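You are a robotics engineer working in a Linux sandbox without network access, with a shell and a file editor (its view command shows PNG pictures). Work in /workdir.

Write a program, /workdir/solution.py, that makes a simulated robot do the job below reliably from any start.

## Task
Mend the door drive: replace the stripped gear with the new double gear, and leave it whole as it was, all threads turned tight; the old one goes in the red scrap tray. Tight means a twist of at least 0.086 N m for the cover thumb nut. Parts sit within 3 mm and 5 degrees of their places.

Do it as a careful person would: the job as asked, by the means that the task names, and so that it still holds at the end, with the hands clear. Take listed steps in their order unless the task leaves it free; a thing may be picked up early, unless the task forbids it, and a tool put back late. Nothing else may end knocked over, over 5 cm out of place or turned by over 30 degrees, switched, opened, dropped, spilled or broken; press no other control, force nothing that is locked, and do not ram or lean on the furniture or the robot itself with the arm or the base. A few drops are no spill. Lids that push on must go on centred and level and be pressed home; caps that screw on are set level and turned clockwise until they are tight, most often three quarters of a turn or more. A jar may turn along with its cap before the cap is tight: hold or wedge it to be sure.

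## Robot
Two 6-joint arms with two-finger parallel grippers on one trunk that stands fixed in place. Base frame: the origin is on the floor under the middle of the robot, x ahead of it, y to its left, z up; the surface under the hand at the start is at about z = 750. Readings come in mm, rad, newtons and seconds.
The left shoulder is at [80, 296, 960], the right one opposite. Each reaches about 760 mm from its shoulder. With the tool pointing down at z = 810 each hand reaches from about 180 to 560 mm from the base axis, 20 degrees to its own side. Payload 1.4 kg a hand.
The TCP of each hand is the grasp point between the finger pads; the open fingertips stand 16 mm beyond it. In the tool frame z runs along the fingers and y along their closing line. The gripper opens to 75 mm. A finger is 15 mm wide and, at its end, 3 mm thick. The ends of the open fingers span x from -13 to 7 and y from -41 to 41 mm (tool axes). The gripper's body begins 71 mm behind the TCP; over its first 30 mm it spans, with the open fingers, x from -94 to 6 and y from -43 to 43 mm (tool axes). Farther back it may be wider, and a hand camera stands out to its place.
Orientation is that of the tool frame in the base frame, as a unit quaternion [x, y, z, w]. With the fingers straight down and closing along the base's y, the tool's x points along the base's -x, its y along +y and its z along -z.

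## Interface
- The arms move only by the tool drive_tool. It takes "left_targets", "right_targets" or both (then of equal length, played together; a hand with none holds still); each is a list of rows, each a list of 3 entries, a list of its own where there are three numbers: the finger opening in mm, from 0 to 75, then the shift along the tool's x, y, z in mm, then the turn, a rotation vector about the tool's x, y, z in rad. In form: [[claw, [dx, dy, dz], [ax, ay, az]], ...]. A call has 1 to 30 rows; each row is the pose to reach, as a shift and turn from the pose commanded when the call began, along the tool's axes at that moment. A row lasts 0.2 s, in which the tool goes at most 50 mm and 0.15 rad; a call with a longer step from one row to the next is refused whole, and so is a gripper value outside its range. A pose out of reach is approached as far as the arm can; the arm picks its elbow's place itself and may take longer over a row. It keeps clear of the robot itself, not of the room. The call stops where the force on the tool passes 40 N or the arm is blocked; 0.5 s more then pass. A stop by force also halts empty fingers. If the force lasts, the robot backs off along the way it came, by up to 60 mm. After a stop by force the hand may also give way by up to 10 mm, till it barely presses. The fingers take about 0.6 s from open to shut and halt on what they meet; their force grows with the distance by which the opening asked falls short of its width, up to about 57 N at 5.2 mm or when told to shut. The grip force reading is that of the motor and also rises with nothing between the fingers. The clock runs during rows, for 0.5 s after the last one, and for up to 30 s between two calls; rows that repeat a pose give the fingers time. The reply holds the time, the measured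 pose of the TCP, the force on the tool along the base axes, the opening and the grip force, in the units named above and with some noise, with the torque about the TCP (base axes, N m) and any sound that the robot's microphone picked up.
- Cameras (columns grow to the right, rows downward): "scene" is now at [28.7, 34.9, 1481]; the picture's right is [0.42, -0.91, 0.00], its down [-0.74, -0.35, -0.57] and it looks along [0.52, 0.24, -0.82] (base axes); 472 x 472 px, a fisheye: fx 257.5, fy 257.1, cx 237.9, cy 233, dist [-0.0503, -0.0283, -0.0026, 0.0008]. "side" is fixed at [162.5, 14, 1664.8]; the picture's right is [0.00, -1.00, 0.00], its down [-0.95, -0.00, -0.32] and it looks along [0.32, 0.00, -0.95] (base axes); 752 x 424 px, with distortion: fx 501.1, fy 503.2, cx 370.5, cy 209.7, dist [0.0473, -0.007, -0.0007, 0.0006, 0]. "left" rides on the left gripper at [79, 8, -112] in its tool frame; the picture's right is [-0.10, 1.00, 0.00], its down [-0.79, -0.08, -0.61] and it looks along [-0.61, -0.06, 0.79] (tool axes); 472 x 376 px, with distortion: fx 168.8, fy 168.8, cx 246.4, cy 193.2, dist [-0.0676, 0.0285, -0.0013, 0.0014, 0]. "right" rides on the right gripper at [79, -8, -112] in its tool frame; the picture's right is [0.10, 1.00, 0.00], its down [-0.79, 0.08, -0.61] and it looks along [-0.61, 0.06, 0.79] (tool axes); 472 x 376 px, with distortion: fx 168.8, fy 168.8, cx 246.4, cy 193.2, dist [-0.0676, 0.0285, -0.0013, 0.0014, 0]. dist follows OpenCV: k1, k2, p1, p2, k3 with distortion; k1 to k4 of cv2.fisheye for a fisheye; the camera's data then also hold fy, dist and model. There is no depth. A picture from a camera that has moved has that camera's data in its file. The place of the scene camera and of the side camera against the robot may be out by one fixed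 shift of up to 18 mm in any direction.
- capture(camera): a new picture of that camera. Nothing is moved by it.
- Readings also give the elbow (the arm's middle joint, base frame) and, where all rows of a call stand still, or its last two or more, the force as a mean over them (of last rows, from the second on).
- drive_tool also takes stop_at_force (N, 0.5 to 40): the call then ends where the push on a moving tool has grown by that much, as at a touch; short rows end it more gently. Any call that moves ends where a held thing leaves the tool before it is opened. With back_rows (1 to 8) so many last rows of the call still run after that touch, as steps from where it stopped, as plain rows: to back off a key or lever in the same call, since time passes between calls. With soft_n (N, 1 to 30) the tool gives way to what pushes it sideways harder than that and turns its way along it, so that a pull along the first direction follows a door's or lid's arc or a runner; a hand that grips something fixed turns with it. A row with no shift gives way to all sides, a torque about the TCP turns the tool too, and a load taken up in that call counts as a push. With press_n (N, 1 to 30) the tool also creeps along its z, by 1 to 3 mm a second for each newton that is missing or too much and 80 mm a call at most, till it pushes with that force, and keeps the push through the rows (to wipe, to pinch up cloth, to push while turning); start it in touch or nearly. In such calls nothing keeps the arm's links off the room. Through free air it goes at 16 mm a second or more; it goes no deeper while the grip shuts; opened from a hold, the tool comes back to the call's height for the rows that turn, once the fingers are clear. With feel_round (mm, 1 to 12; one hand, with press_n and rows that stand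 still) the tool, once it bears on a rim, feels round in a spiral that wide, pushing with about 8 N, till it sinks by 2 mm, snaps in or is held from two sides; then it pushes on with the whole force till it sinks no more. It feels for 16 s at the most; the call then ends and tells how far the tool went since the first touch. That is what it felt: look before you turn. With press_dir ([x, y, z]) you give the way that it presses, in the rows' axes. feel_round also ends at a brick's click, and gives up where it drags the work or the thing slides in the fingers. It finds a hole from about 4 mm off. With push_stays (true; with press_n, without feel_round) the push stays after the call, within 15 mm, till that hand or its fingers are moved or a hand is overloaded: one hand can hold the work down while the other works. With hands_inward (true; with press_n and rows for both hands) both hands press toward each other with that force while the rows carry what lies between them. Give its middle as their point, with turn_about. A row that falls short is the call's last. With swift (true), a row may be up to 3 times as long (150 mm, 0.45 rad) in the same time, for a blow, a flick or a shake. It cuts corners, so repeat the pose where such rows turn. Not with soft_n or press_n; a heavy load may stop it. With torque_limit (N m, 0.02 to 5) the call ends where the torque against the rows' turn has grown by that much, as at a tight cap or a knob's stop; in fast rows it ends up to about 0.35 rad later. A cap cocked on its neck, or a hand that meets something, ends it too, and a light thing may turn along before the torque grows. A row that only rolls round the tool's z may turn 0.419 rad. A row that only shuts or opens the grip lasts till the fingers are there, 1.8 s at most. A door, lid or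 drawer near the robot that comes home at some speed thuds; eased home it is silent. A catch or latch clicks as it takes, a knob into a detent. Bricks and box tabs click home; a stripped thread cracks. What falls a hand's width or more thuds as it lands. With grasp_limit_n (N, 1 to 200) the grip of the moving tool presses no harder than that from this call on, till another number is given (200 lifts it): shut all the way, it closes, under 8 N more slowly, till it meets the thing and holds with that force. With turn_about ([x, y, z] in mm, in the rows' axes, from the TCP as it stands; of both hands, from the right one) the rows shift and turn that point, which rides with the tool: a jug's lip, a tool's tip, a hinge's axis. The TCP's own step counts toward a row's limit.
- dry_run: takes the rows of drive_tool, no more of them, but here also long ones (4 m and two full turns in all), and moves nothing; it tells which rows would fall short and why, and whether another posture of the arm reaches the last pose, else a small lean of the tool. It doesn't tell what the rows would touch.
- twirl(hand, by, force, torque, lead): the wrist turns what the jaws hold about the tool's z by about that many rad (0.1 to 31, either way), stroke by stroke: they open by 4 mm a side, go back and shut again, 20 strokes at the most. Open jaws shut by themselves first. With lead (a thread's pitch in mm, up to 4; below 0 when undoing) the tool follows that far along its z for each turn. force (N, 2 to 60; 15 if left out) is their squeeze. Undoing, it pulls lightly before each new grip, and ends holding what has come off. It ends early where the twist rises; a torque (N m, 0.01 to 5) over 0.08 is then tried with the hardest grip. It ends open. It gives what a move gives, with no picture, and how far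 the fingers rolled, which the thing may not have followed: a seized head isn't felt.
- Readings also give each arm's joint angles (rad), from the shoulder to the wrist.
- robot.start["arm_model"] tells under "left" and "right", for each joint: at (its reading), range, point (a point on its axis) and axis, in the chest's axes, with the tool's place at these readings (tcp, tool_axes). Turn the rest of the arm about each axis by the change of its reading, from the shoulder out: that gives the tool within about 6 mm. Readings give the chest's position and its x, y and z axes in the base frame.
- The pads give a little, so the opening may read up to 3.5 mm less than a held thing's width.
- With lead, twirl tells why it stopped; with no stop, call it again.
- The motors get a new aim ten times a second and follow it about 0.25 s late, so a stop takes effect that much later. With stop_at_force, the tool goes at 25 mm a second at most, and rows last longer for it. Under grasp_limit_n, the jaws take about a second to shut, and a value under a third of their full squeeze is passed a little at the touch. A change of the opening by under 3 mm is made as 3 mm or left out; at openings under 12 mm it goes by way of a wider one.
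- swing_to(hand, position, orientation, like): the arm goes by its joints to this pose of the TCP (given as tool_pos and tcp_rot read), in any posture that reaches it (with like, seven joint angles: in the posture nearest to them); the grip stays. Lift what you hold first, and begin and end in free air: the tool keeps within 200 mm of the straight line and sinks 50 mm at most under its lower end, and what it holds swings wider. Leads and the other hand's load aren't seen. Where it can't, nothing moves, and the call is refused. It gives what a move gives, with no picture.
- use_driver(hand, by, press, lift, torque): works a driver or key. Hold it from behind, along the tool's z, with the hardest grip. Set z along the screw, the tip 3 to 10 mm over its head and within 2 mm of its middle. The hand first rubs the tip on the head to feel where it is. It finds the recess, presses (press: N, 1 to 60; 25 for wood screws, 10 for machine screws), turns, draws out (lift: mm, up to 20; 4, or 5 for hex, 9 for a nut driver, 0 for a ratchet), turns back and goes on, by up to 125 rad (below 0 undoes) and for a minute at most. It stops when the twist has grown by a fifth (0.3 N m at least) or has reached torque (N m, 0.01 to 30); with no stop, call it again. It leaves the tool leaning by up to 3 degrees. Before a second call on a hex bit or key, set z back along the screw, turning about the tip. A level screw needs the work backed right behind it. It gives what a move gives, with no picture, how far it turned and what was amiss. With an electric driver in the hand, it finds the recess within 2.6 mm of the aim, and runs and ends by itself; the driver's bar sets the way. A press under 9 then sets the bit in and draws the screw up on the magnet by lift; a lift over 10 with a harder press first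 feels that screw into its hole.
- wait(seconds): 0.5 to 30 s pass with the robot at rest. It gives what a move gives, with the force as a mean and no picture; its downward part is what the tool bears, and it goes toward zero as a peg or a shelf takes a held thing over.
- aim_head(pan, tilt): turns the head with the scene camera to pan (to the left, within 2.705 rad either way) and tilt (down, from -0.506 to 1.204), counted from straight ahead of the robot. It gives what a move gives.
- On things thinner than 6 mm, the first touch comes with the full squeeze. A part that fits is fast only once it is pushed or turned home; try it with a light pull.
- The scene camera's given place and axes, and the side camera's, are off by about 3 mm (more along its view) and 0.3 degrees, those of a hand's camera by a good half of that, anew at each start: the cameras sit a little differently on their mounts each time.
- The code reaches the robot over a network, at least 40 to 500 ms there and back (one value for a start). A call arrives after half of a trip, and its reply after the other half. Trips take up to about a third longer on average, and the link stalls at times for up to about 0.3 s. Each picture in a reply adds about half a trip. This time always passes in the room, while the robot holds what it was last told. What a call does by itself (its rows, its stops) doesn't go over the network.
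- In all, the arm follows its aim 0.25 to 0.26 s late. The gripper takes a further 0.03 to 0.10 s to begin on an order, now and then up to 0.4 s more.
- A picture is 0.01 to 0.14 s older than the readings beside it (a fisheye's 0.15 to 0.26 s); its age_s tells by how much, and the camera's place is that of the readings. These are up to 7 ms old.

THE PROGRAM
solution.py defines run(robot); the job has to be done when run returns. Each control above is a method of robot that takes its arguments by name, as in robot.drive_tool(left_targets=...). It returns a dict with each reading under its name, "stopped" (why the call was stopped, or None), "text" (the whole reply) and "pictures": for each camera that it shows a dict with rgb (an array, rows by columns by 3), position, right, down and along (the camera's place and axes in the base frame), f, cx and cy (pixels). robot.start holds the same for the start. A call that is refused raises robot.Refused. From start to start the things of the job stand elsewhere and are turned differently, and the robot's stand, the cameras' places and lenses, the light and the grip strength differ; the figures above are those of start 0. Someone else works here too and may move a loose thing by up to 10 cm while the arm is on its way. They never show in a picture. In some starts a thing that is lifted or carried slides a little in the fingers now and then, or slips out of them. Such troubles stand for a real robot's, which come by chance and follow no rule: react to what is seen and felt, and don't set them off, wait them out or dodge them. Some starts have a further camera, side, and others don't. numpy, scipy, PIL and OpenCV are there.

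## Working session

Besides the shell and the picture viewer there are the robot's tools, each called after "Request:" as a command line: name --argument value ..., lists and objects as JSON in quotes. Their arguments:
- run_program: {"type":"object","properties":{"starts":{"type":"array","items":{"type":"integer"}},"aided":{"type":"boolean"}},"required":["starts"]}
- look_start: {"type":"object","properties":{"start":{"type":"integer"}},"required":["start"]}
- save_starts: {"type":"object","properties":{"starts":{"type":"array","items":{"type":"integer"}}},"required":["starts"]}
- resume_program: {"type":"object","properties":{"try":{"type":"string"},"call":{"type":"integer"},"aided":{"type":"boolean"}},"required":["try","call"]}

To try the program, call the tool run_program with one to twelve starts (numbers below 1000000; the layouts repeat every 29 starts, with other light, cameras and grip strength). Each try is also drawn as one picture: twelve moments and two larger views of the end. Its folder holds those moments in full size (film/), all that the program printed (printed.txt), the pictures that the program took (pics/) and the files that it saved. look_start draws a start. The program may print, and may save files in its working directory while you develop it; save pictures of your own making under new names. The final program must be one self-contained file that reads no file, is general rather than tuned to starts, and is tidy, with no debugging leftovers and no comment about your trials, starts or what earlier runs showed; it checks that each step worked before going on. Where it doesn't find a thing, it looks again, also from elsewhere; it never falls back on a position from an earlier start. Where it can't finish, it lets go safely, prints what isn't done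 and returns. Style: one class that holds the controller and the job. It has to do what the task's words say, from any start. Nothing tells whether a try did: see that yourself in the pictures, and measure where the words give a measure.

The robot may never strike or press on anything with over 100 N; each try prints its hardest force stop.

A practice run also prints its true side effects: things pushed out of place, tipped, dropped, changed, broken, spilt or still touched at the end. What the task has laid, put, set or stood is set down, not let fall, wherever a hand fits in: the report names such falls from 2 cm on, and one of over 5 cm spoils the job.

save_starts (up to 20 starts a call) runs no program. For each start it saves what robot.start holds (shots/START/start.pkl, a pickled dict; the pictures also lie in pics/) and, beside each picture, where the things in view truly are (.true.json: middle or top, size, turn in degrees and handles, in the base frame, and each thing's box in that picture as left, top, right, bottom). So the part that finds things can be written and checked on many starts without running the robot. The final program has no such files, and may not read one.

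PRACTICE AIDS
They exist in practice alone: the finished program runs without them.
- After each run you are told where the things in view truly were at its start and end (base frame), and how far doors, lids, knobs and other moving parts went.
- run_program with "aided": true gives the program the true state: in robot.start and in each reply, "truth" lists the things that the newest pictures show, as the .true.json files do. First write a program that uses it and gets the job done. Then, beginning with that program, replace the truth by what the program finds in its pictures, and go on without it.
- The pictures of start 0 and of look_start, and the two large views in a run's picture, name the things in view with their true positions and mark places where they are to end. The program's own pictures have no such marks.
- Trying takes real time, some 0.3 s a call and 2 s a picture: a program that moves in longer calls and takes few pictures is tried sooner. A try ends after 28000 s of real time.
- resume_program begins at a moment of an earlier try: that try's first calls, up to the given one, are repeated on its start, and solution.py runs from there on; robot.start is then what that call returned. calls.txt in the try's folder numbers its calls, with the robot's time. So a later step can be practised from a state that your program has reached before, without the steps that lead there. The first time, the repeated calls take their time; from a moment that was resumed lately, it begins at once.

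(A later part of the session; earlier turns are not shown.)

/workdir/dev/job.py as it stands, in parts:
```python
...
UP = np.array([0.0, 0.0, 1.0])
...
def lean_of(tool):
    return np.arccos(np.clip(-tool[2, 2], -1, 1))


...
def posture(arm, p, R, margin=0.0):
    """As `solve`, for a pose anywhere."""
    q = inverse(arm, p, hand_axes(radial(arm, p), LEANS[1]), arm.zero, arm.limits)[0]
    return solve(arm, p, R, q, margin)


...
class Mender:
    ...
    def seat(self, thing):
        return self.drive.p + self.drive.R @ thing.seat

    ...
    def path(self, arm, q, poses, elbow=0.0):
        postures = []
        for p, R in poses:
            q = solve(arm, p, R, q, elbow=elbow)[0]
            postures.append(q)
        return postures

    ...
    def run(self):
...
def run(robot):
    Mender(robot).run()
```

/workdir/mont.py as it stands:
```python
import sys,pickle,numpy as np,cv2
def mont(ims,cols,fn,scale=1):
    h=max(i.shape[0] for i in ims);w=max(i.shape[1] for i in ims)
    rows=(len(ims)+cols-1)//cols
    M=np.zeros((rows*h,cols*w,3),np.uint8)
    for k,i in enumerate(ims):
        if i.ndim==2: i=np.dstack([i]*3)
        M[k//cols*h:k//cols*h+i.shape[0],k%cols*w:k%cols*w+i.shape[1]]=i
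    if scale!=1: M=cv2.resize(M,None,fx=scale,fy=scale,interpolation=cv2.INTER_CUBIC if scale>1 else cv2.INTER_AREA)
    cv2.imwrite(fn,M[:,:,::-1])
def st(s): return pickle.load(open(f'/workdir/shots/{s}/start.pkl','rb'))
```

```bash
cd /workdir/dev; sed -n 420,930p job.py
```

```text
        local = (points - thing.p) @ thing.R

        def residual(x):
            thing.p, thing.R = p + x[:3], spin(x[3]) @ R
            return ((project(view, local @ thing.R.T + thing.p) - e) * n).sum(1)

        stiffness = [1e-3, 1e-3, firmness if near and reach < 8 else 1e6, 1e9 if thing.radius else 1]
        x, r = fit(residual, x, [1e-2, 1e-2, 1e-2, 1e-4], stiffness, scale)
    if near and thing.name == "cover":
        centre_on_bore(view, thing)
    good = n[np.abs(r) < 1.2]
    sought = max(len(edges), max(least, 0.45 * thing.girth) / step)
    return len(good) / sought if np.linalg.eigvalsh(good.T @ good)[0] > 1.5 else 0


def shade(view, thing):
    """How a round thing looks beside the board: tan, light or dark."""
    top, colours = thing.faces[0][:, 2].max(), []
    for radius in (0.7 * thing.radius, thing.radius + 6):
        pixels = project(view, drum(radius, top, top) + thing.p)
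        pixels = pixels[in_sight(view, pixels)]
        if not len(pixels):
            return None
        colours.append(sample(view.log, pixels))
    board = np.median(colours[1], 0)
    red, _, blue = np.median(colours[0], 0) - board
    return "tan" if red - blue > 0.55 else "light" if np.percentile(colours[0][:, 1], 85) > board[1] else "dark"


def round_guesses(view, thing, others):
    """Places on the board where a patch of a round thing's size lies."""
    step, top = 2.0, thing.faces[0][:, 2].max()
    points, plain, seen = plan(view, "plain", np.arange(-330, 331, step), np.arange(-160, 161, step), top)
    seen &= clearance(view.p, points, THINGS["board"]["shape"][0]) < -3
    for solid in (solid for other in others for solid in placed(other)):
        seen &= clearance(view.p, points, solid) > 2
    reach = np.arange(-40, 41, step)
    away = np.hypot(*np.meshgrid(reach, reach))
    zones = away < 0.8 * thing.radius, (away > thing.radius + 3) & (away < thing.radius + 11)

    def mean(image, zone):
        count = cv2.filter2D(seen.astype(float), -1, zone.astype(float))
        return cv2.filter2D(image * seen.astype(float), -1, zone.astype(float)) / np.maximum(count, 0.4 * zone.sum())

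    score = (mean(plain, zones[0]) + mean(1 - plain, zones[1]) - 1) * (np.abs(points[..., :2]) < [296, 124]).all(-1)
    for _ in range(8):
        best = np.unravel_index(score.argmax(), score.shape)
        if score[best] < 0.35:
            break
        yield points[best] * [1, 1, 0], thing.R
        score[np.linalg.norm(points - points[best], axis=-1) < 2 * thing.radius] = 0


def box_guesses(view, thing, base):
    """The place and turn of the largest patch of a thing's colour over the board."""
    z = base + 0.7 * thing.shape[0][:, 2].max()
    points, colour, _ = plan(view, thing.colour, np.arange(-310, 311, 2), np.arange(-140, 131, 2), z)
    patches = cv2.morphologyEx((colour > 0.5).astype(np.uint8), cv2.MORPH_OPEN, np.ones((5, 5), np.uint8))
    count, labels, stats, _ = cv2.connectedComponentsWithStats(patches)
    for label in 1 + np.argsort(-stats[1:, cv2.CC_STAT_AREA])[:2]:
        (x, y), (a, b), angle = cv2.minAreaRect(points[labels == label, :2].astype(np.float32))
        yaw = wrap(np.radians(angle) + (a < b) * np.pi / 2, np.pi)
        for turned in (yaw, wrap(yaw + np.pi / 2, np.pi)):
            yield np.array([x, y, base]), spin(turned)


def find_board(view):
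    """The place and turn of the light green oblong ahead of the robot, and the share of it that is seen."""
    step, best = 6.0, (-1, None, None)
    points, green, _ = plan(view, "green", np.arange(-100, 1100, step), np.arange(-700, 700, step), 0)
    light = sample(view.log[..., 0] + view.log[..., 1], project(view, points))
    if (green > 0.8).sum() < 500:
        return best
    green = green * ((light - np.median(light[green > 0.8]) + 1.3) / 0.6).clip(0, 1)
    grid = np.stack(np.meshgrid(*[np.arange(-360, 361, step)] * 2), -1)
    for yaw in np.radians(np.arange(-180, 0, 1.5)):
        outside = (np.abs(grid @ spin(yaw)[:2, :2]) - [300, 128]).max(-1)
        kernel = np.select([outside < 0, outside < 40], [1.0, -1.0], 0)
        score = cv2.filter2D(green, -1, kernel, borderType=cv2.BORDER_CONSTANT) / kernel.clip(0).sum()
        if score.max() > best[0]:
            best = score.max(), points[np.unravel_index(score.argmax(), score.shape)], spin(yaw)
    return best


def landmarks(view, things):
    """The outlines of the board and of the drive, each with the colour inside it."""
    for name, step in (("board", 8), ("drive", 3.5)):
        others = [thing for thing in things if thing.name not in (name, "board")]
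        thing = next(thing for thing in things if thing.name == name)
        yield thing, outline(view, thing, others, step)


def rough_turn(view, things):
    """The turn of the view that brings the landmarks about onto their outlines."""
    sides = []
    for thing, edges in landmarks(view, things):
        outward = np.cross(edges[:, 1], UP)
        outward *= np.linalg.norm(edges[:, :1] - view.p, axis=-1) / (np.linalg.norm(outward, axis=1)[:, None] + 1e-9)
        pairs = np.stack([edges[:, 0] - 0.03 * outward, edges[:, 0] + 0.03 * outward], 1)
        sides.append((pairs, cv2.GaussianBlur(getattr(view, thing.colour)[0], (0, 0), 2)))

    def score(vector):
        turned, total = SimpleNamespace(**dict(vars(view), R=turn(vector) @ view.R)), 0
        for pairs, inside in sides:
            u = project(turned, pairs)
            i = u[in_sight(view, u).all(1)].round().astype(int)
            total += (inside[i[:, 0, 1], i[:, 0, 0]] - inside[i[:, 1, 1], i[:, 1, 0]]).sum()
        return total

    steps = np.arange(-0.18, 0.19, 0.03)
    return max(lattice(steps, steps, steps[2:-2:2]) @ view.R.T, key=score)


def fit_view(view, things, doubt, drive_play, first_turn=(0, 0, 0)):
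    """Fit the view's pose, and the drive's on the board, to the landmarks.

    Gives the shares of all landmarks and of the drive's that agree.
    """
    drive = next(thing for thing in things if thing.name == "drive")
    p, R, centre, axes, x = view.p, view.R, drive.p, drive.R, np.r_[0.0, 0, 0, first_turn, 0, 0, 0]
    stiffness = np.r_[np.repeat([0.04, 2500], 3) / doubt ** 2, np.array([0.5, 0.5, 5e3]) / drive_play ** 2]
    view.R = turn(first_turn) @ R
    for reach, scale in ((12, 4), (7, 2), (4, 1), (2, 0.4), (2, 0.3)):
        marks = list(landmarks(view, things))
        found = [find_edges(view, edges, thing.colour, reach) for thing, edges in marks]
        if sum(len(points) for points, _, _ in found) < 25:
            return 0, 0
        (fixed, _, _), (points, _, _) = found
        e, n = (np.concatenate([part[i] for part in found]) for i in (1, 2))
        local = (points - drive.p) @ drive.R

        def residual(x):
            view.p, view.R = p + x[:3], turn(x[3:6]) @ R
            drive.p, drive.R = centre + [x[6], x[7], 0], spin(x[8]) @ axes
            return ((project(view, np.vstack([fixed, local @ drive.R.T + drive.p])) - e) * n).sum(1)

        x, r = fit(residual, x, [1e-2] * 3 + [1e-4] * 3 + [1e-2, 1e-2, 1e-4], stiffness, scale)
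    good = np.abs(r) < 0.7
    sought = [len(edges) for _, edges in marks]
    return good.sum() / sum(sought), good[len(fixed):].sum() / sought[1] if sought[1] > 15 else 1


def find_thing(view, thing, others, anywhere=True, firmness=0.1):
    """Find a loose thing on the board, first where it is thought to be; it stays there if it isn't found."""
    before = thing.p, thing.R

    def guesses():
        if before[0] is not None:
            yield before
        if anywhere:
            yield from round_guesses(view, thing, others) if thing.radius else box_guesses(view, thing, 0)

    def looks_right():
        in_place = before[0] is not None and np.linalg.norm((thing.p - before[0])[:2]) < 10
        return in_place or not thing.radius or shade(view, thing) in thing.shades

    for thing.p, thing.R in guesses():
        if (fit_thing(view, thing, others if thing.radius else [], firmness, 55 if anywhere else 25) > 0.65
                and (np.abs(thing.p) < [300, 128, 14]).all() and all(gap(thing.p, other) > 5 for other in others)
                and looks_right()):
            return True
    thing.p, thing.R = before
    return False


# ---------------------------------------------------------------- the robot and its job

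class Mender:
    def __init__(self, robot):
        self.robot = robot
        self.origin, self.frame = BOARD_TOP * UP, np.eye(3)
        self.things = {name: make_thing(name) for name in THINGS}
        self.board, self.drive, self.tray = (self.things[name] for name in ("board", "drive", "tray"))
        self.cover, self.nut, self.output_gear, self.old_gear, self.new_gear = (
            self.things[name] for name in ("cover", "nut", "output gear", "old gear", "new gear"))
        self.body = SimpleNamespace(name="robot", shape=BODY, p=np.zeros(3), R=np.eye(3))
        self.left, self.right = self.make_arm("left", 1), self.make_arm("right", -1)
        self.head, self.turns = None, 0.0
        self.take_readings(robot.start)
        for arm in (self.left, self.right):
            arm.aim = arm.q

    def make_arm(self, hand, side):
        start = self.robot.start
        model, camera = start["arm_model"][hand], make_view(start["pictures"][hand])
        chest, origin = np.array(start["chest axes"]).T, start["chest position"] - self.origin
        axes = np.array(model["axis"])[JOINTS] @ chest.T
        tool = Rotation.from_quat(start[hand + "_tcp_rot"]).as_matrix()
        zero, limits = np.array(model["at"])[JOINTS], np.array(model["range"])[JOINTS].T + [[0.04], [-0.04]]
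        limits[0, 2] = LEAST_ELBOW
        arm = SimpleNamespace(
            name=hand, zero=zero, limits=limits, points=np.array(model["point"])[JOINTS] @ chest.T + origin,
            axes=axes / np.linalg.norm(axes, axis=1, keepdims=True), tcp=chest @ model["tcp"] + origin,
            tool=Rotation.from_matrix(chest @ np.array(model["tool_axes"]).T).as_matrix(),
            eye=tool.T @ (camera.p - start[hand + "_tool_pos"]), eye_axes=tool.T @ camera.R,
            postures=np.zeros((0, 6)), offsets=np.zeros((0, 6)), bend_weights=np.zeros((0, 6)),
            bend_mean=np.zeros(6), bend_rest=np.zeros(6), bend_at=zero,
            body=self.body, grasp=np.array([0, 0, 10.0]), claw=75.0, held=None)
        arm.park = posture(arm, np.array([230, 370 * side, 215.0]), hand_axes(0, LEANS[0]))[0]
        return arm

    def move_frame(self, p, R):
        """From here on, poses are in the frame that lies at (p, R) in the present one."""
        self.origin, self.frame = self.origin + self.frame @ p, self.frame @ R
        self.body.p, self.body.R = (self.body.p - p) @ R, R.T @ self.body.R
        for arm in (self.left, self.right):
            arm.points, arm.tcp, arm.axes, arm.tool = (arm.points - p) @ R, (arm.tcp - p) @ R, arm.axes @ R, R.T @ arm.tool

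    # ------------------------------------------------------------ where things are

    def known(self, *but):
        return [thing for thing in self.things.values() if thing.p is not None and not any(thing is b for b in but)]

    def seat(self, thing):
        return self.drive.p + self.drive.R @ thing.seat

    def carry_along(self):
        """Keep what is on the drive with the drive, and what is held with the hand."""
        for thing in self.things.values():
            if thing.mounted:
                thing.p, thing.R = self.seat(thing) + thing.rise * UP, self.drive.R
        for arm in (self.left, self.right):
            if arm.held:
                p, R = self.pose(arm)
                arm.held.p, arm.held.R = p + R @ arm.hold[0], R @ arm.hold[1]

    def room(self, p, R, opening, load=None, but=(), floor=-99):
        """How far a hand at (p, R), with the points of its load, stays from the things, the leaflet and a floor."""
        points = hand_points(opening) if load is None else np.vstack([hand_points(opening), load])
        points = points @ R.T + p
        behind = 0.8 * (140 + 0.7 * points[:, 2] - points[:, 1]).min()
        return min([behind, points[:, 2].min() - floor] + [gap(points, thing) for thing in self.known(*but)])

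    # ------------------------------------------------------------ moving

    def take_readings(self, reply):
        for arm in (self.left, self.right):
            p = (reply[arm.name + "_tool_pos"] - self.origin) @ self.frame
            R = self.frame.T @ Rotation.from_quat(reply[arm.name + "_tcp_rot"]).as_matrix()
            arm.q = inverse(arm, p, R, np.array(reply[arm.name + "_joint angles"])[JOINTS])[0]
            arm.opening = reply[arm.name + "_opening"]
            arm.support = reply[arm.name + "_contact_force"][2]
            arm.twist = -R[:, 2] @ self.frame.T @ reply[arm.name + "_ft_torque"]
        self.carry_along()

    def pose(self, arm):
        return true_pose(arm, arm.q)

    def send(self, arm, aims, **options):
        """Play joint aims as rows; gives why that was stopped, or None."""
        rows, last = [], arm.aim
        for aim in aims:
            (a, A, _), (b, B, _) = forward(arm, last), forward(arm, aim)
            count = int(max(np.linalg.norm(b - a) / 42, np.linalg.norm(turn_of(B @ A.T)) / 0.146)) + 1
            rows, last = rows + list(np.linspace(last, aim, count + 1)[1:]), aim
        for first in range(0, len(rows), 30):
            p0, R0, _ = forward(arm, arm.aim)
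            targets = [[float(arm.claw), (R0.T @ (p - p0)).tolist(), turn_of(R0.T @ R).tolist()]
                       for p, R, _ in (forward(arm, row) for row in rows[first:first + 30])]
            reply = self.robot.drive_tool(**{arm.name + "_targets": targets}, **options)
            self.take_readings(reply)
            arm.aim = arm.q if reply["stopped"] else rows[first:first + 30][-1]
            if "out of reach" in reply["text"]:
                arm.aim = arm.q + np.clip(arm.aim - arm.q, -JOINT_FRICTION, JOINT_FRICTION)
            if arm.held and (arm.opening < 0.5 * arm.held.width or "left the tool" in reply["text"]):
                self.lose(arm)
            if reply["stopped"]:
                return reply["stopped"]
        return None

    def lose(self, arm):
        """The held thing has left the fingers: from over its shaft it has gone down that, else it is anywhere."""
        thing = arm.held
        thing.mounted = bool(np.linalg.norm((thing.p - self.seat(thing))[:2]) < 7)
        thing.p = None
        self.let_go(arm, thing.claw)
        raise Dropped(f"the {thing.name} slipped out of the fingers")

    def follow(self, arm, postures, **options):
        """Take the joints through the postures, each aimed ahead by as much as its friction holds it back."""
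        q, lead, aims = arm.q, arm.aim - arm.q, []
        for goal in postures:
            lead = np.clip(lead + (goal - q) * JOINT_FRICTION / 0.001, -JOINT_FRICTION, JOINT_FRICTION)
            q = goal
            aims.append(goal + lead)
        return self.send(arm, aims + aims[-1:], **options)

    def path(self, arm, q, poses, elbow=0.0):
        postures = []
        for p, R in poses:
            q = solve(arm, p, R, q, elbow=elbow)[0]
            postures.append(q)
        return postures

    def line(self, arm, q, p, R, step, elbow=0.0):
        """Postures from q along a straight way to (p, R), slowing towards its end."""
        a, A = true_pose(arm, q)
        swing = turn_of(R @ A.T)
        count = int(1.4 * max(np.linalg.norm(p - a) / step, np.linalg.norm(swing) / 0.1)) + 1
        shares = np.sin(np.linspace(0, np.pi / 2, count + 1)[1:])
        return self.path(arm, q, [(a + s * (p - a), turn(s * swing) @ A) for s in shares], elbow)

    def move(self, arm, p, R, step=7.0):
        return self.follow(arm, self.line(arm, arm.q, p, R, step))

    def rise(self, arm, by):
        p, R = self.pose(arm)
        return self.move(arm, p + by * UP, R, 8.0)

    def way(self, arm, p, R, spare):
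        """Postures along the lowest way to a pose that keeps so far clear of everything."""
        start, axes = self.pose(arm)
        load = None
        if arm.held:
            corners = np.concatenate(arm.held.shape)
            load = lattice(*(np.linspace(a, b, int((b - a) / 20) + 2) for a, b in zip(corners.min(0), corners.max(0))))
            load = load @ arm.hold[1].T + arm.hold[0]
        goal, floor = posture(arm, p, R)[0], 28 * (np.linalg.norm((p - start)[:2]) > 40)
        first, last = min(arm.q[2], EASY_ELBOW), min(goal[2], EASY_ELBOW)
        for height in np.arange(min(start[2], p[2]), 230, 8):
            up = self.line(arm, arm.q, np.r_[start[:2], height], axes, 15, first) if height > start[2] + 2 else []
            a = up[-1] if up else arm.q
            b = solve(arm, np.r_[p[:2], max(height, p[2])], R, goal, elbow=last)[0]
            count = int(max(np.linalg.norm(p - start) / 25, np.abs(b - a).max() / 0.1)) + 2
            across = [a + (b - a) * s for s in (1 - np.cos(np.linspace(0, np.pi, count + 1))) / 2]
            if all(self.room(*true_pose(arm, q), max(arm.claw, arm.opening), load, [arm.held], floor) > spare
                   and off_body(arm, q) > 8 for q in across):
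                break
        return up + across[1:] + (self.line(arm, b, p, R, 15, last) if height > p[2] + 2 else [])

    def travel(self, arm, p, R):
        """Go to a pose; after a stop, by a higher way."""
        for spare in (14, 45):
            stopped = self.follow(arm, self.way(arm, p, R, spare))
            if not stopped:
                return
        raise Trouble(f"the {arm.name} arm was stopped on its way: {stopped}")

    def park(self, arm):
        self.travel(arm, *true_pose(arm, arm.park))

    def squeeze(self, arm, force):
        arm.claw = 0
        self.send(arm, [arm.aim] * 3, grasp_limit_n=force)

    def let_go(self, arm, claw):
        arm.held, arm.claw = None, claw
        for _ in range(3):
            self.follow(arm, [arm.q])
            if arm.opening > claw - 5:
                break

    # ------------------------------------------------------------ looking

    def snap(self, arm):
        """A hand picture, placed where the readings put it, with the gripper masked out."""
        view = make_view(self.robot.capture(camera=arm.name)["pictures"][arm.name])
        p, R = self.pose(arm)
        view.p, view.R = p + R @ arm.eye, R @ arm.eye_axes
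        finger = np.array([[-14, -2, 19], [9, -2, 19], [-14, 6, 19], [9, 6, 19], [9, -2, -20], [9, 18, -20],
                           [9, -3, -68], [9, 33, -68], [-70, -3, -68]]) + [0, arm.opening / 2, 0]
        for side in (-1, 1):
            mask_out(view, p + (finger * [1, side, 1]) @ R.T)
        view.free[int(project(view, p + R @ [6, 0, -60])[1]):] = 0
        return view

    def place_view(self, arm, view):
        """Fit a hand picture to the landmarks, from where the readings put it or else from a wide search."""
        start, things = (view.p, view.R, self.drive.p, self.drive.R), self.known() + [self.body]
        for doubt, play, enough in [(1, 0.4, 0.62), (3, 3, 0.45)] if len(arm.postures) else [(25, 8, 0.45)]:
            first_turn = rough_turn(view, things) if doubt > 1 else np.zeros(3)
            view.share, view.drive_share = fit_view(view, things, doubt, play, first_turn)
            if view.share > enough and view.drive_share > 0.3:
                return True
            view.p, view.R, self.drive.p, self.drive.R = start
        return False

    def look(self, arm, in_touch=False):
        """A hand picture; if it can be placed, it corrects what is known of the hand's pose and the drive's."""
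        view = self.snap(arm)
        view.placed = self.place_view(arm, view)
        if view.placed:
            R = view.R @ arm.eye_axes.T
            p = view.p - R @ arm.eye
            if not len(self.left.postures) + len(self.right.postures):
                self.move_frame(self.pose(arm)[0] - p, np.eye(3))
            learn_bend(arm, p, R, not in_touch)
            self.carry_along()
        return view

    def spot(self, view, thing, anywhere=True, firmness=0.1):
        return find_thing(view, thing, self.known(thing, self.board) + [self.body], anywhere, firmness)

    def head_view(self):
        view = make_view(self.robot.capture(camera="scene")["pictures"]["scene"])
        view.p, view.R = self.head or (view.p - self.origin, view.R)
        return view

    def find_work(self):
        """With both arms out of the way, find the board, and on it the drive, the tray and the new gear."""
        for arm in (self.right, self.left):
            self.follow(arm, self.line(arm, arm.q, *true_pose(arm, arm.park), 40))
        for pan, tilt in ((0.1, 1.0), (0.5, 0.9), (-0.4, 0.9)):
            self.robot.aim_head(pan=pan, tilt=tilt)
            view = self.head_view()
            share, p, R = find_board(view)
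            if share < 0.4:
                continue
            view.p, view.R = (view.p - p) @ R, R.T @ view.R
            for self.cover.p, self.cover.R in box_guesses(view, self.cover, self.cover.seat[2]):
                if fit_thing(view, self.cover, []) > 0.55:
                    self.move_frame(p, R)
                    self.board.p, self.drive.p, self.drive.R = np.zeros(3), self.cover.p * [1, 1, 0], self.cover.R
                    for thing in (self.things["works"], self.old_gear, self.output_gear, self.cover, self.nut):
                        thing.mounted = True
                    self.carry_along()
                    fit_view(view, self.known(), 2, 8)
                    self.carry_along()
                    self.head = view.p, view.R
                    self.spot(view, self.tray)
                    self.spot(view, self.new_gear)
                    return
        raise Trouble("the door drive was not found")

    def overlook(self, arm, place, height=135):
        """Take a hand picture from well above a place; None if that is out of reach."""
        point = np.r_[place[:2], height]
        ahead = radial(arm, point)
        for lean in LEANS:
            R = hand_axes(np.clip(0, ahead - 1.2, ahead + 1.2) if 0.2 < lean < 0.4 else ahead, lean)
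            if reaches(arm, point - R @ arm.grasp, R, 0.15):
                self.travel(arm, point - R @ arm.grasp, R)
                return self.look(arm)
        return None

    def search(self, arm, thing):
        """Look for a loose thing with the head camera and then from above all parts of the board."""
        self.park(arm)
        if self.spot(self.head_view(), thing):
            view = self.overlook(arm, thing.p, 100)
            if not view or self.spot(view, thing):
                return
        for place in [(x, y) for x in (-100, -200, 20, 140) for y in (50, -50)]:
            view = self.overlook(arm, place, 100)
            if view and self.spot(view, thing):
                return
        thing.p = None
        raise Trouble(f"the {thing.name} was not found")

    def take_stock(self):
        """See with the head camera whether a loose thing has been moved."""
        view = self.head_view()
        for thing in (self.tray, self.cover, self.new_gear, self.old_gear, self.output_gear, self.nut):
            if thing.mounted or thing is self.left.held or thing is self.right.held:
                continue
            if (thing.p is None or not thing.radius
                    or sample(view.plain[0], project(view, drum(4, 5, 10) + thing.p * [1, 1, 0])).mean() < 0.15):
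                self.spot(view, thing)

    # ------------------------------------------------------------ taking and setting down

    def grip_pose(self, arm, thing, R, above=0.0):
        return thing.p + (thing.grip + above) * UP - R @ arm.grasp, R

    def carry_pose(self, arm, p, yaw):
        """The tool's pose that has the held thing upright at p."""
        R = spin(yaw) @ arm.hold[1].T
        return p - R @ arm.hold[0], R

    def hidden(self, arm, thing, R):
        """Whether the robot's own base hides a thing from the hand that comes to grip it."""
        eye = self.grip_pose(arm, thing, R)[0] + R @ arm.eye
        return clearance(eye, np.concatenate(placed(thing)), placed(self.body)[0]).min() < 5

    def choose_grip(self, arm, thing, blind=False):
        """Tool axes for a grip that is in reach and in sight and has room, or None; with the thing's lean if it can."""
        ahead = radial(arm, thing.p)
        headings = [yaw_of(thing.R)]
        if thing.radius and not thing.mounted:
            wish = np.clip(yaw_of(self.drive.R), ahead - 1.4, ahead + 1.4) if arm is self.left else ahead
            headings = [wish] + sorted(ahead + np.arange(-1.6, 1.7, 0.2), key=lambda heading: abs(heading - wish))
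        but = [thing] + ([other for other in self.known() if other.mounted] + [self.drive]) * thing.mounted
        for lean in sorted(LEANS, key=lambda lean: lean < thing.lean):
            for heading in headings:
                p, R = self.grip_pose(arm, thing, hand_axes(heading, lean))
                if (self.room(p, R, thing.claw, but=but + [self.board]) > 5 and (blind or not self.hidden(arm, thing, R))
                        and all(reaches(arm, p + z * UP, R, 0.04 if thing.mounted else 0.15) for z in (0, 30))):
                    return R
        return None

    def close_in(self, arm, thing, R):
        """Bring the open fingers round a thing in stages, with a look at each; False if it isn't there."""
        top = max(STUD_TOP * thing.mounted, np.concatenate(placed(thing))[:, 2].max())
        first, hidden = top + 22 - thing.p[2] - thing.grip, self.hidden(arm, thing, R)
        arm.claw = thing.claw
        self.travel(arm, *self.grip_pose(arm, thing, R, first))
        for stage, above in enumerate((11, 0, 0, 0, 0)):
            before = thing.p
            if thing.mounted or hidden:
                seen = self.look(arm).placed or stage > 0 or hidden
            elif stage:
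                seen = self.spot(self.snap(arm), thing, anywhere=False, firmness=0.1 * stage ** 2) or stage > 1
            else:
                seen = self.spot(self.look(arm), thing)
                thing.p = thing.p if seen else None
            if not seen or np.linalg.norm((thing.p - before)[:2]) > 20:
                if stage:
                    self.rise(arm, first)
                return False
            if not thing.radius:
                R = spin(wrap(yaw_of(thing.R) - heading_of(R), np.pi)) @ R
```

```bash
cd /workdir/dev; sed -n 930,1441p job.py
```

```text
                R = spin(wrap(yaw_of(thing.R) - heading_of(R), np.pi)) @ R
            p = self.grip_pose(arm, thing, R, above - thing.dip * (not thing.mounted))[0]
            if not above and np.linalg.norm(p - self.pose(arm)[0]) < 2.8:
                break
            self.move(arm, p, R, 6.0)
        return True

    def centre_line(self, arm, thing):
        """A gripped part is on its shaft: learn from that where, in the pictures, the fingers' middle lies."""
        p, R = self.pose(arm)
        if abs(wrap(heading_of(R) - yaw_of(self.drive.R))) < 0.5 or thing is self.nut:
            shaft = np.r_[self.seat(thing)[:2], thing.p[2] + thing.grip]
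            arm.grasp[1] += 0.5 * (R[:, 1] @ (shaft - p) - arm.grasp[1])

    def grasp(self, arm, thing):
        """Shut the fingers on a thing and measure how they hold it; False if they don't."""
        self.squeeze(arm, thing.squeeze)
        if abs(arm.opening - thing.width) > 2.5:
            self.let_go(arm, thing.claw)
            return False

        def between_fingers():
            thing.p = thing.p - R[:, 1] * [1, 1, 0] * (R[:, 1] @ (thing.p + thing.grip * UP - p - R @ arm.grasp))

        if thing.mounted and self.look(arm, in_touch=True).placed:
            self.centre_line(arm, thing)
        p, R = self.pose(arm)
        if not thing.mounted:
            between_fingers()
            thing.R = spin(heading_of(R))
            self.spot(self.snap(arm), thing, anywhere=False, firmness=0.3)
            between_fingers()
        axes = turn(np.cross(UP, -R[2, 1] * R[:, 1])) @ spin(heading_of(R))
        arm.held, arm.hold, thing.mounted = thing, (R.T @ (thing.p - p), R.T @ axes), False
        return True

    def pick(self, arm, thing, blind=False):
        """Grip a thing where it lies; one that is on the drive is also drawn off its shaft."""
        misses = 0
        for _ in range(7):
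            if thing.p is None or blind:
                self.search(arm, thing)
            R, mounted = self.choose_grip(arm, thing, blind), thing.mounted
            if R is None:
                raise OutOfReach(f"the {arm.name} hand can't get at the {thing.name}")
            if not self.close_in(arm, thing, R):
                continue
            if self.grasp(arm, thing):
                return self.draw_off(arm) if mounted else None
            self.rise(arm, 35)
            misses += 1
            if misses == 3:
                thing.mounted, thing.p = False, None
        raise Trouble(f"the {thing.name} could not be gripped")

    def fetch(self, arm, thing):
        """Pick a thing; where the hand can't see it or can't get at it, it is first brought to a better place."""
        try:
            self.pick(arm, thing)
        except OutOfReach:
            helper = arm
            if self.choose_grip(arm, thing, blind=True) is None:
                helper = self.right if arm is self.left else self.left
                self.park(arm)
            self.pick(helper, thing, blind=True)
            self.lay_aside(helper, HAND_OVER_PLACE, arm)
            if helper is not arm:
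                self.park(helper)
            self.pick(arm, thing)

    def place_fits(self, arm, place, yaw, spacing, for_arm):
        """Whether the hand can set its part down there, and whether another one, if asked, can then get it."""
        thing = arm.held
        p, R = self.carry_pose(arm, place, yaw)
        if self.room(p, R, thing.claw, but=[thing, self.board]) < spacing / 2:
            return False
        if not (reaches(arm, p + 25 * UP, R) and reaches(arm, p, R)):
            return False
        thing.p, thing.R = place, spin(yaw)
        grip = self.choose_grip(for_arm, thing) if for_arm else R
        self.carry_along()
        return grip is not None and (for_arm is not self.left or abs(lean_of(grip) - thing.lean) < 0.05)

    def free_place(self, arm, wish, for_arm=None):
        """A clear place on the board near `wish`, and a turn, for the held thing."""
        thing = arm.held
        self.take_stock()
        half = np.concatenate(thing.shape).max(0)
        footprint = lattice(np.linspace(-half[0], half[0], 7), np.linspace(-half[1], half[1], 4), [0])
        places = lattice(np.arange(half[0] - 280, 281 - half[0], 10), np.arange(half[1] - 106, 111 - half[1], 10), [0])
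        places = [place for place in sorted(places, key=lambda place: np.linalg.norm(place[:2] - wish))
                  if all(np.linalg.norm((place - a.points[0])[:2]) < 560 for a in (arm, for_arm or arm))]
        gaps = [min(gap(place + footprint, other) for other in self.known(thing, self.board)) for place in places]
        for spacing in (30, 20, 12):
            for place in (place for place, free in zip(places, gaps) if free > spacing):
                ahead = radial(arm, place)
                yaw = np.clip(0, ahead - 1.4, ahead + 1.4) if thing.radius else 0
                if self.place_fits(arm, place, yaw, spacing, for_arm):
                    return place, yaw
        raise Trouble(f"there is no clear place for the {thing.name}")

    def set_down(self, arm, place, yaw, claw=None):
        """Lower the held thing step by step until it stands, let go of it and rise."""
        thing = arm.held
        for above in np.arange(6, -19, -4):
            self.move(arm, *self.carry_pose(arm, place + above * UP, yaw), 5.0)
            if thing.p[2] > place[2] + above + 4.5 or arm.support > 7:
                break
        thing.p, thing.R = np.r_[thing.p[:2], place[2]], spin(yaw_of(thing.R))
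        self.let_go(arm, claw or thing.claw)
        self.rise(arm, 32)

    def lay_aside(self, arm, wish, for_arm=None):
        thing = arm.held
        place, yaw = self.free_place(arm, self.drive.p[:2] + wish, for_arm)
        self.travel(arm, *self.carry_pose(arm, place + 22 * UP, yaw))
        self.look(arm)
        self.set_down(arm, place, yaw)
        if not self.spot(self.look(arm), thing):
            self.search(arm, thing)

    # ------------------------------------------------------------ the drive's parts

    def draw_off(self, arm):
        """Lift the held part straight up off its shaft."""
        thing = arm.held
        for _ in range(3):
            clear = np.r_[self.seat(thing)[:2], max(thing.perch, STUD_TOP * (not thing.radius)) + 12]
            self.move(arm, *self.carry_pose(arm, clear, yaw_of(thing.R)), 5.0)
            self.look(arm)
            if thing.p[2] > clear[2] - 8:
                return
        raise Trouble(f"the {thing.name} does not come off")

    def press_on(self, arm, down):
        """Press the held part down in small steps of the joints for as long as it gives."""
        thing, height = arm.held, np.inf
        while thing.perch - 8 < thing.p[2] < height - 0.8:
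            height = thing.p[2]
            self.send(arm, [arm.aim + 3 * down] * 2)

    def gauge_hold(self, arm, share=1.0):
        """The held part rests on its shaft's tip: correct the hold by that; gives the change in the part's place.

        Whether the picture misled or the part has slid, one that hangs lower also hangs farther from the camera.
        """
        thing, (p, R) = arm.held, self.pose(arm)
        ray = thing.p + thing.faces[0][:, 2].max() * UP - p - R @ arm.eye
        shift = share * (thing.perch - thing.p[2]) * (UP + 0.75 * (share == 1) * ray * [1, 1, 0] / ray[2])
        arm.hold = arm.hold[0] + R.T @ shift, arm.hold[1]
        self.carry_along()
        return shift

    def thread_on(self, arm, yaw):
        """Get the held part's bore over its shaft: set it on the tip, see where it landed, hop and try again.

        It is first set down beside the bore, which tells how it hangs in the fingers. After that each hop goes to
        the likeliest place of the bore that is left.
        """
        thing, best, chance = arm.held, np.array([-1.0, 3.3]), None
        for above, go in ((24, self.travel), (10, self.move)):
            go(arm, *self.carry_pose(arm, np.r_[self.seat(thing)[:2] + best / 2, thing.perch + above], yaw))
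            self.look(arm)
        offsets = lattice(*[np.arange(-5, 5.01, 0.1)] * 2, [0]).reshape(101, 101, 3)[..., :2]
        shaft = self.seat(thing)[:2]
        on_tip = solve(arm, *self.carry_pose(arm, np.r_[shaft, thing.perch], yaw), arm.q)[0]
        per_mm = np.linalg.inv(forward(arm, on_tip)[2])[:, :3]
        down = -per_mm[:, 2]
        lead = JOINT_FRICTION * np.r_[1, np.sign(down[1:4]), 0, 0]
        trim = spin(radial(arm, thing.p))[:2, :2] @ [-1.2, -2]
        for attempt in range(28):
            q = on_tip + per_mm[:, :2] @ (self.seat(thing)[:2] - shaft + best + trim)
            up, land = q - lead - 7 * down - [0.008, 0, 0, 0, 0, 0], q + lead + 5 * down
            half = np.r_[land[0], (up[1:] + land[1:]) / 2]
            self.send(arm, [half, up, up, half, land])
            if chance is None or thing.p[2] < thing.perch - 0.8:
                self.press_on(arm, down)
            self.look(arm, in_touch=True)
            depth, miss = thing.perch - thing.p[2], (thing.p - self.seat(thing))[:2]
            trim += (best - miss) * max(0.45, 1 / (1 + 0.5 * attempt))
            if np.abs(trim).max() > 9 or chance is not None and depth < -2.5:
                break
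            if chance is None and miss[1] < 2.2:
                continue
            if chance is None:
                shift = self.gauge_hold(arm)
                on_tip = on_tip - per_mm @ shift
                away = np.linalg.norm(offsets / [np.hypot(0.75, 0.3 * shift[2]), 0.75], axis=-1)
                chance = np.exp(-0.5 * away ** 2) + 0.1 * np.exp(-0.5 * (away / 2.3) ** 2)
            elif depth > thing.sink:
                return np.linalg.norm(miss) < 6
            else:
                chance *= 1 - 0.85 * np.exp(-(np.linalg.norm(offsets - miss, axis=-1) / 0.7) ** 4)
                on_tip = on_tip - per_mm @ self.gauge_hold(arm, 0.6)
            best = offsets[np.unravel_index(cv2.GaussianBlur(chance, (0, 0), 5).argmax(), chance.shape)]
        self.rise(arm, 20)
        return False

    def centre_hold(self, arm):
        """The held part is on its shaft: correct by that where it sits in the hand."""
        miss = (arm.held.p - self.seat(arm.held)) * [1, 1, 0]
        arm.hold = arm.hold[0] - self.pose(arm)[1].T @ miss, arm.hold[1]
        self.carry_along()
        self.centre_line(arm, arm.held)

    def work_home(self, arm, yaw):
        """Lower the held part along its shaft and work it to and fro until it drops onto its seat."""
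        thing = arm.held
        play, twist, slack = (2.5, 0.07, 3) if thing.radius else (4, 0.015, 2)
        wiggles = [np.array(wiggle) * [play, play, twist] for wiggle in (
            (0, 0, 0), (0, 0, 2), (0, 0, -2), (1, 0, 0), (0, 1, 1), (-1, 0, 3), (0, -1, -1), (0, 0, -3), (0, 0, 0))]
        last = np.zeros(3)
        for wiggle in [last] * int(thing.p[2] > thing.seat[2] + 14) + wiggles:
            start, end = thing.p[2], max(thing.p[2] - 20, thing.seat[2] - 4)
            count = int(max((start - end) / 4, np.abs((wiggle - last) / [2, 2, 0.02]).max())) + 1
            poses = [self.carry_pose(arm, np.r_[self.seat(thing)[:2] + [x, y], z], yaw + turned)
                     for (x, y, turned), z in zip(np.linspace(last, wiggle, count + 1)[1:],
                                                  np.linspace(start, end, count + 1)[1:])]
            self.follow(arm, self.path(arm, arm.q, poses))
            self.look(arm, in_touch=True)
            if thing.p[2] < thing.seat[2] + slack:
                return True
            last = wiggle
        return False

    def take_off(self, thing, wish, for_arm=None):
        for _ in range(4):
            try:
                self.fetch(self.left, thing)
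                return self.lay_aside(self.left, wish, for_arm)
            except Dropped as trouble:
                print(trouble)
        raise Trouble(f"the {thing.name} could not be taken off")

    def reaches_shaft(self, arm, thing, R):
        """Whether the hand, with these axes, can take a part all the way down its shaft."""
        point = np.r_[self.seat(thing)[:2], thing.grip] - R @ arm.grasp
        return all(reaches(arm, point + z * UP, R, 0) for z in (thing.seat[2], thing.perch + 12))

    def fitting_lean(self, arm, thing, slack=0.04):
        """The least lean with which the hand gets a part to its shaft, even if it leans less by `slack`."""
        yaw = yaw_of(self.drive.R)
        return next((lean for lean in LEANS[:3] if self.reaches_shaft(arm, thing, hand_axes(yaw, lean - slack))), LEANS[3])

    def leave(self, arm):
        """Let go of the held part where it is, on the drive."""
        arm.held.mounted = True
        self.let_go(arm, arm.held.claw)

    def put_on(self, thing, wish):
        """Fetch a part, thread it onto its shaft and work it home; the nut is left on the start of its thread."""
        arm, slack = self.left, 0.04
        for _ in range(7):
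            try:
                thing.lean = self.fitting_lean(arm, thing, slack)
                self.fetch(arm, thing)
                yaw = yaw_of(self.drive.R)
                R = spin(yaw) @ arm.hold[1].T
                if not self.reaches_shaft(arm, thing, R):
                    slack += 0.06 * (lean_of(R) > thing.lean - 0.06)
                    thing.lean = self.fitting_lean(arm, thing, slack)
                elif lean_of(R) < max(MOST_LEAN, thing.lean + 0.06) and self.thread_on(arm, yaw):
                    if thing is self.nut:
                        return self.leave(arm)
                    if thing.radius:
                        self.centre_hold(arm)
                    if self.work_home(arm, yaw):
                        self.leave(arm)
                        return self.rise(arm, STUD_TOP + 22 - thing.p[2] - thing.grip)
                    self.draw_off(arm)
                self.lay_aside(arm, wish, arm)
            except Dropped as trouble:
                print(trouble)
        raise Trouble(f"the {thing.name} could not be fitted")

    def heading(self, arm):
        p, R = self.pose(arm)
        return radial(arm, p) + wrap(heading_of(R) - radial(arm, p))

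    def stroke_range(self, arm):
        """The lean and the two headings between which the hand can go round the nut."""
        ahead = radial(arm, self.nut.p)
        for lean in LEANS:
            ends = []
            for way in (-1, 1):
                heading = ahead
                while abs(heading - ahead) < 1.85 and reaches(
                        arm, *self.grip_pose(arm, self.nut, hand_axes(heading + 0.1 * way, lean), 6)):
                    heading += 0.1 * way
                ends.append(heading)
            if ends[1] - ends[0] > 1.5:
                return lean, *ends
        raise Trouble("the hand can't go round the nut")

    def swing(self, arm, lean, end):
        """With open fingers, go round the nut to another heading."""
        start = self.heading(arm)
        headings = np.linspace(start, end, int(abs(end - start) / 0.14) + 2)[1:]
        self.follow(arm, self.path(arm, arm.q, [self.grip_pose(arm, self.nut, hand_axes(h, lean)) for h in headings]))
        self.look(arm)

    def grip_nut(self, arm, lean, heading):
        self.swing(arm, lean, heading)
        for _ in range(3):
            for _ in range(2):
                p, R = self.grip_pose(arm, self.nut, hand_axes(heading, lean))
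                if np.linalg.norm(p - self.pose(arm)[0]) > 2.8:
                    self.move(arm, p, R)
                    self.look(arm)
            if self.grasp(arm, self.nut):
                return
            self.look(arm)
        raise Trouble("the nut could not be gripped")

    def turn_nut(self, arm, end, push=0.0, step=0.14, **options):
        """Turn the held nut to another heading, following its thread; gives why that was stopped, or None."""
        nut, start = self.nut, self.heading(arm)
        headings = np.linspace(start, end, int(abs(end - start) / step) + 2)[1:]
        heights = nut.rise - push + THREAD_PITCH * (headings - start) / (2 * np.pi)
        poses = [self.carry_pose(arm, self.seat(nut) + z * UP, h) for z, h in zip(heights, headings)]
        try:
            return self.follow(arm, self.path(arm, arm.q, poses), **options)
        finally:
            turns = (self.heading(arm) - start) / (2 * np.pi)
            self.turns += turns
            nut.rise = np.clip(nut.rise + THREAD_PITCH * turns, 0, THREAD_LENGTH)

    def nut_is_free(self, arm):
        """Pull lightly at the held nut; if it doesn't come, it is left on its thread."""
        p, R = self.pose(arm)
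        self.rise(arm, 10)
        if self.pose(arm)[0][2] > p[2] + 2.5:
            self.rise(arm, 10)
            if self.pose(arm)[0][2] > p[2] + 6.5:
                return True
            self.move(arm, p - 3 * UP, R)
        return False

    def approach_nut(self, arm):
        """Bring the open fingers round the nut; gives the lean and the headings for the strokes."""
        views = (self.overlook(arm, self.drive.p - offset) for offset in ([60, 0, 0], [110, 40, 0], [20, 40, 0]))
        if not any(view and view.placed for view in views):
            raise Trouble("the hand camera doesn't find the drive")
        lean, first, last = self.stroke_range(arm)
        heading = np.clip(0, first, last)
        if not any(self.close_in(arm, self.nut, hand_axes(heading, lean)) for _ in range(2)):
            raise Trouble("the hand camera doesn't find the nut")
        for share in (0.5, 1):
            self.swing(arm, lean, heading + share * (last - heading))
        return lean, first, last

    def unscrew_nut(self):
        arm, nut = self.left, self.nut
        lean, first, last = self.approach_nut(arm)
        while nut.mounted:
            if self.turns > 12:
                raise Trouble("the nut doesn't come off")
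            self.grip_nut(arm, lean, first)
            try:
                self.turn_nut(arm, last)
                if self.nut_is_free(arm):
                    self.draw_off(arm)
                    self.lay_aside(arm, NUT_PLACE)
                else:
                    self.leave(arm)
            except Dropped as trouble:
                print(trouble)
        if nut.p is None:
            self.search(arm, nut)

    def tighten(self, arm, friction):
        """Turn on in small steps with the hardest grip; gives the twist that stays."""
        twists = [0.0]
        for _ in range(4):
            self.turn_nut(arm, self.heading(arm) - 0.1, push=1, step=0.03, grasp_limit_n=57)
            readings = [arm.twist]
            for _ in range(3):
                self.take_readings(self.robot.wait(seconds=0.5))
                readings.append(arm.twist)
            twists.append(np.mean(readings) - friction)
            if min(twists[-2:]) > TWIST or twists[-1] > 2 * TWIST:
                return twists[-1]
        return min(twists[-2:])

    def run_nut_down(self, arm):
        """Turn the nut down, stroke by stroke, until two grips in a row find it tight; gives the twist."""
        lean, last, first = self.stroke_range(arm)
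        twists, frictions = [0.0], [0.06]
        while min(twists[-2:]) < TWIST and self.turns > -4 and len(twists) < 60:
            self.grip_nut(arm, lean, first)
            friction, limit = np.median(frictions), TWIST if self.turns < 1.2 else 2.5 * TWIST
            try:
                if (twists[-1] > TWIST or self.turn_nut(arm, last + 0.3, push=3, torque_limit=limit)
                        or arm.twist > friction + 0.7 * limit):
                    twists.append(self.tighten(arm, friction))
                else:
                    twists.append(0.0)
                    frictions.append(arm.twist)
                self.leave(arm)
            except Dropped as trouble:
                print(trouble)
                twists.append(0.0)
                self.nut.mounted = True
        self.rise(arm, 35)
        return min(twists[-2:])

    def screw_nut_on(self):
        undone, self.nut.rise = self.turns, THREAD_LENGTH
        self.put_on(self.nut, NUT_PLACE)
        twist = self.run_nut_down(self.left)
        print(f"The nut took {undone - self.turns:.1f} turns, against {undone:.1f} to undo it, and {twist:.2f} N m.")
        if twist < TWIST:
            raise Trouble("the nut doesn't get tight")
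        if self.turns > 1.5:
            raise Trouble("the nut jams before it is down")

    def lay_in_tray(self, arm):
        """Set the held gear down in the tray, leaning it as far as the arm's reach asks."""
        tray, (point, axes) = self.tray, arm.hold
        for _ in range(3):
            ahead = radial(arm, tray.p)
            place = tray.p + spin(ahead) @ [-10, 0, 3]
            for lean in LEANS[:5]:
                R = hand_axes(ahead, lean)
                lowest = ((np.concatenate(arm.held.shape) @ axes.T + point) @ R[2]).min()
                arm.hold = R.T @ np.r_[(R @ point)[:2], lowest], R.T @ spin(ahead)
                if reaches(arm, *self.carry_pose(arm, place + 36 * UP, ahead), 0.2):
                    break
            self.travel(arm, *self.carry_pose(arm, place + 36 * UP, ahead))
            before = tray.p
            if not self.spot(self.look(arm), tray):
                self.spot(self.head_view(), tray)
            if np.linalg.norm(tray.p - before) < 12:
                return self.set_down(arm, place + tray.p - before, ahead, 26)
        raise Trouble("the tray doesn't stay in its place")

    def gear_in_tray(self):
        """Whether the head camera sees a patch of the gear's size inside the tray's red."""
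        view, tray = self.head_view(), self.tray
        self.spot(view, tray)
        centres = lattice(np.arange(-27, 28, 3), np.arange(-21, 22, 3), [8]) @ tray.R.T + tray.p
        red = sample(view.red[0], project(view, centres[:, None] + drum(12, 0, 0))).mean(1)
        return red.min() < 0.3 < red.max()

    def scrap_old_gear(self):
        arm, gear, tray = self.right, self.old_gear, self.tray
        gear.lean = LEANS[1]
        self.park(self.left)
        self.take_stock()
        if tray.p is None:
            self.search(arm, tray)
        for _ in range(4):
            try:
                if gear.p is not None:
                    self.overlook(arm, gear.p, 110)
                self.fetch(arm, gear)
                self.lay_in_tray(arm)
            except Dropped as trouble:
                print(trouble)
            self.park(arm)
            if self.gear_in_tray():
                return
            gear.p = None
        raise Trouble("the old gear could not be put in the tray")

    # ------------------------------------------------------------ the job

    def steps(self):
        return [
            ("find the drive", self.find_work),
            ("take off the nut", self.unscrew_nut),
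            ("take off the cover", lambda: self.take_off(self.cover, COVER_PLACE)),
            ("take out the output gear", lambda: self.take_off(self.output_gear, GEAR_PLACE)),
            ("take out the stripped gear", lambda: self.take_off(self.old_gear, HAND_OVER_PLACE, self.right)),
            ("fit the new gear", lambda: self.put_on(self.new_gear, GEAR_PLACE)),
            ("fit the output gear", lambda: self.put_on(self.output_gear, GEAR_PLACE)),
            ("fit the cover", lambda: self.put_on(self.cover, COVER_PLACE)),
            ("screw the nut tight", self.screw_nut_on),
            ("put the stripped gear in the tray", self.scrap_old_gear),
        ]

    def put_away(self, arm):
        """Leave what is held on its seat if it is there, and else on the board."""
        if arm.held and np.linalg.norm(arm.held.p - self.seat(arm.held)) < 8:
            self.leave(arm)
        elif arm.held:
            self.lay_aside(arm, GEAR_PLACE)

    def give_up(self):
        """Set down what is held and take the hands clear."""
        for arm in (self.left, self.right):
            for action in (self.put_away, self.park):
                try:
                    action(arm)
                except Exception as trouble:
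                    print(trouble)

    def run(self):
        steps = self.steps()
        for number, (name, step) in enumerate(steps):
            try:
                step()
            except Exception as trouble:
                print(f"Stopped: {trouble}.")
                self.give_up()
                print("Not done: " + "; ".join(name for name, _ in steps[number:]) + ".")
                return
            print(f"Done: {name}.")


def run(robot):
    Mender(robot).run()
```

```bash
cd /workdir/dev; cat > /tmp/dbg.py <<'E'
import sys;sys.path.insert(0,'/workdir/dev')
import mock
from mock import *
class D(Mock):
    def reaches_shaft(c,arm,thing,R):
        r=super().reaches_shaft(arm,thing,R)
        point = np.r_[c.seat(thing)[:2], thing.grip] - R @ arm.grasp
        qs=[posture(arm,point+z*UP,R,0) for z in (thing.seat[2], thing.perch + 12)]
        print('  reach',thing.name,'lean %.1f'%np.degrees(lean_of(R)),r,[(np.round(q,2).tolist(),round(m,2)) for q,m in qs]);return r
    def thread_on(c,arm,yaw):
        r=super().thread_on(arm,yaw);print('  thread',r,arm.held.p,arm.q);return r
    def work_home(c,arm,yaw):
        r=super().work_home(arm,yaw);print('  home',r,arm.held.p,arm.q);return r
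c=D(int(sys.argv[1]));c.run();print(c.notes)
E
PITCH=-0.06 OMP_NUM_THREADS=1 timeout 500 python /tmp/dbg.py 16 | cut -c1-220 | head -50
```

```text
Done: find the drive.
Done: take off the nut.
Done: take off the cover.
Done: take out the output gear.
Done: take out the stripped gear.
  reach new gear lean 9.7 True [([0.42, 1.07, 0.81, 1.25, 1.41, -1.15], np.float64(0.0)), ([0.42, 1.07, 0.66, 1.4, 1.41, -1.15], np.float64(0.0))]
  reach new gear lean 33.6 True [([0.27, 0.89, 1.18, 0.95, 1.02, -1.25], np.float64(0.0)), ([0.27, 0.86, 1.09, 1.07, 1.02, -1.25], np.float64(0.0))]
  reach new gear lean 9.7 True [([0.42, 1.07, 0.81, 1.25, 1.41, -1.15], np.float64(0.0)), ([0.42, 1.07, 0.66, 1.4, 1.41, -1.15], np.float64(0.0))]
  reach new gear lean 12.5 True [([0.4, 1.04, 0.87, 1.21, 1.37, -1.16], np.float64(0.0)), ([0.4, 1.03, 0.73, 1.35, 1.37, -1.16], np.float64(0.0))]
  thread False [-27.9  28.   77. ] [ 0.4  1.   0.7  1.4  1.4 -1.2]
  reach new gear lean 9.7 True [([0.42, 1.07, 0.81, 1.25, 1.41, -1.15], np.float64(0.0)), ([0.42, 1.07, 0.66, 1.4, 1.41, -1.15], np.float64(0.0))]
  reach new gear lean 12.5 True [([0.4, 1.04, 0.87, 1.21, 1.37, -1.16], np.float64(0.0)), ([0.4, 1.03, 0.73, 1.35, 1.37, -1.16], np.float64(0.0))]
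  thread False [-27.9  28.   77. ] [ 0.4  1.   0.7  1.4  1.4 -1.2]
  reach new gear lean 9.7 True [([0.42, 1.07, 0.81, 1.25, 1.41, -1.15], np.float64(0.0)), ([0.42, 1.07, 0.66, 1.4, 1.41, -1.15], np.float64(0.0))]
  reach new gear lean 12.5 True [([0.4, 1.04, 0.87, 1.21, 1.37, -1.16], np.float64(0.0)), ([0.4, 1.03, 0.73, 1.35, 1.37, -1.16], np.float64(0.0))]
  thread False [-27.9  28.   77. ] [ 0.4  1.   0.7  1.4  1.4 -1.2]
  reach new gear lean 9.7 True [([0.42, 1.07, 0.81, 1.25, 1.41, -1.15], np.float64(0.0)), ([0.42, 1.07, 0.66, 1.4, 1.41, -1.15], np.float64(0.0))]
  reach new gear lean 12.5 True [([0.4, 1.04, 0.87, 1.21, 1.37, -1.16], np.float64(0.0)), ([0.4, 1.03, 0.73, 1.35, 1.37, -1.16], np.float64(0.0))]
  thread False [-27.9  28.   77. ] [ 0.4  1.   0.7  1.4  1.4 -1.2]
  reach new gear lean 9.7 True [([0.42, 1.07, 0.81, 1.25, 1.41, -1.15], np.float64(0.0)), ([0.42, 1.07, 0.66, 1.4, 1.41, -1.15], np.float64(0.0))]
  reach new gear lean 12.5 True [([0.4, 1.04, 0.87, 1.21, 1.37, -1.16], np.float64(0.0)), ([0.4, 1.03, 0.73, 1.35, 1.37, -1.16], np.float64(0.0))]
  thread False [-27.9  28.   77. ] [ 0.4  1.   0.7  1.4  1.4 -1.2]
  reach new gear lean 9.7 True [([0.42, 1.07, 0.81, 1.25, 1.41, -1.15], np.float64(0.0)), ([0.42, 1.07, 0.66, 1.4, 1.41, -1.15], np.float64(0.0))]
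  reach new gear lean 12.5 True [([0.4, 1.04, 0.87, 1.21, 1.37, -1.16], np.float64(0.0)), ([0.4, 1.03, 0.73, 1.35, 1.37, -1.16], np.float64(0.0))]
  thread False [-27.9  28.   77. ] [ 0.4  1.   0.7  1.4  1.4 -1.2]
Stopped: the new gear could not be fitted.
Not done: fit the new gear; fit the output gear; fit the cover; screw the nut tight; put the stripped gear in the tray.
['nut h0.0 l12', '@-141,23', 'cov h-0.0 l12', '@8,-79', 'out h-0.0 l12', '@-141,83', 'old h-0.0 l12', '@131,-65', 'new h0.6 l33', '@-209,45', 'new h0.2 l12', '@-209,45', 'new h0.2 l12', '@-209,45', 'new h0.2 l12', '@-209
```

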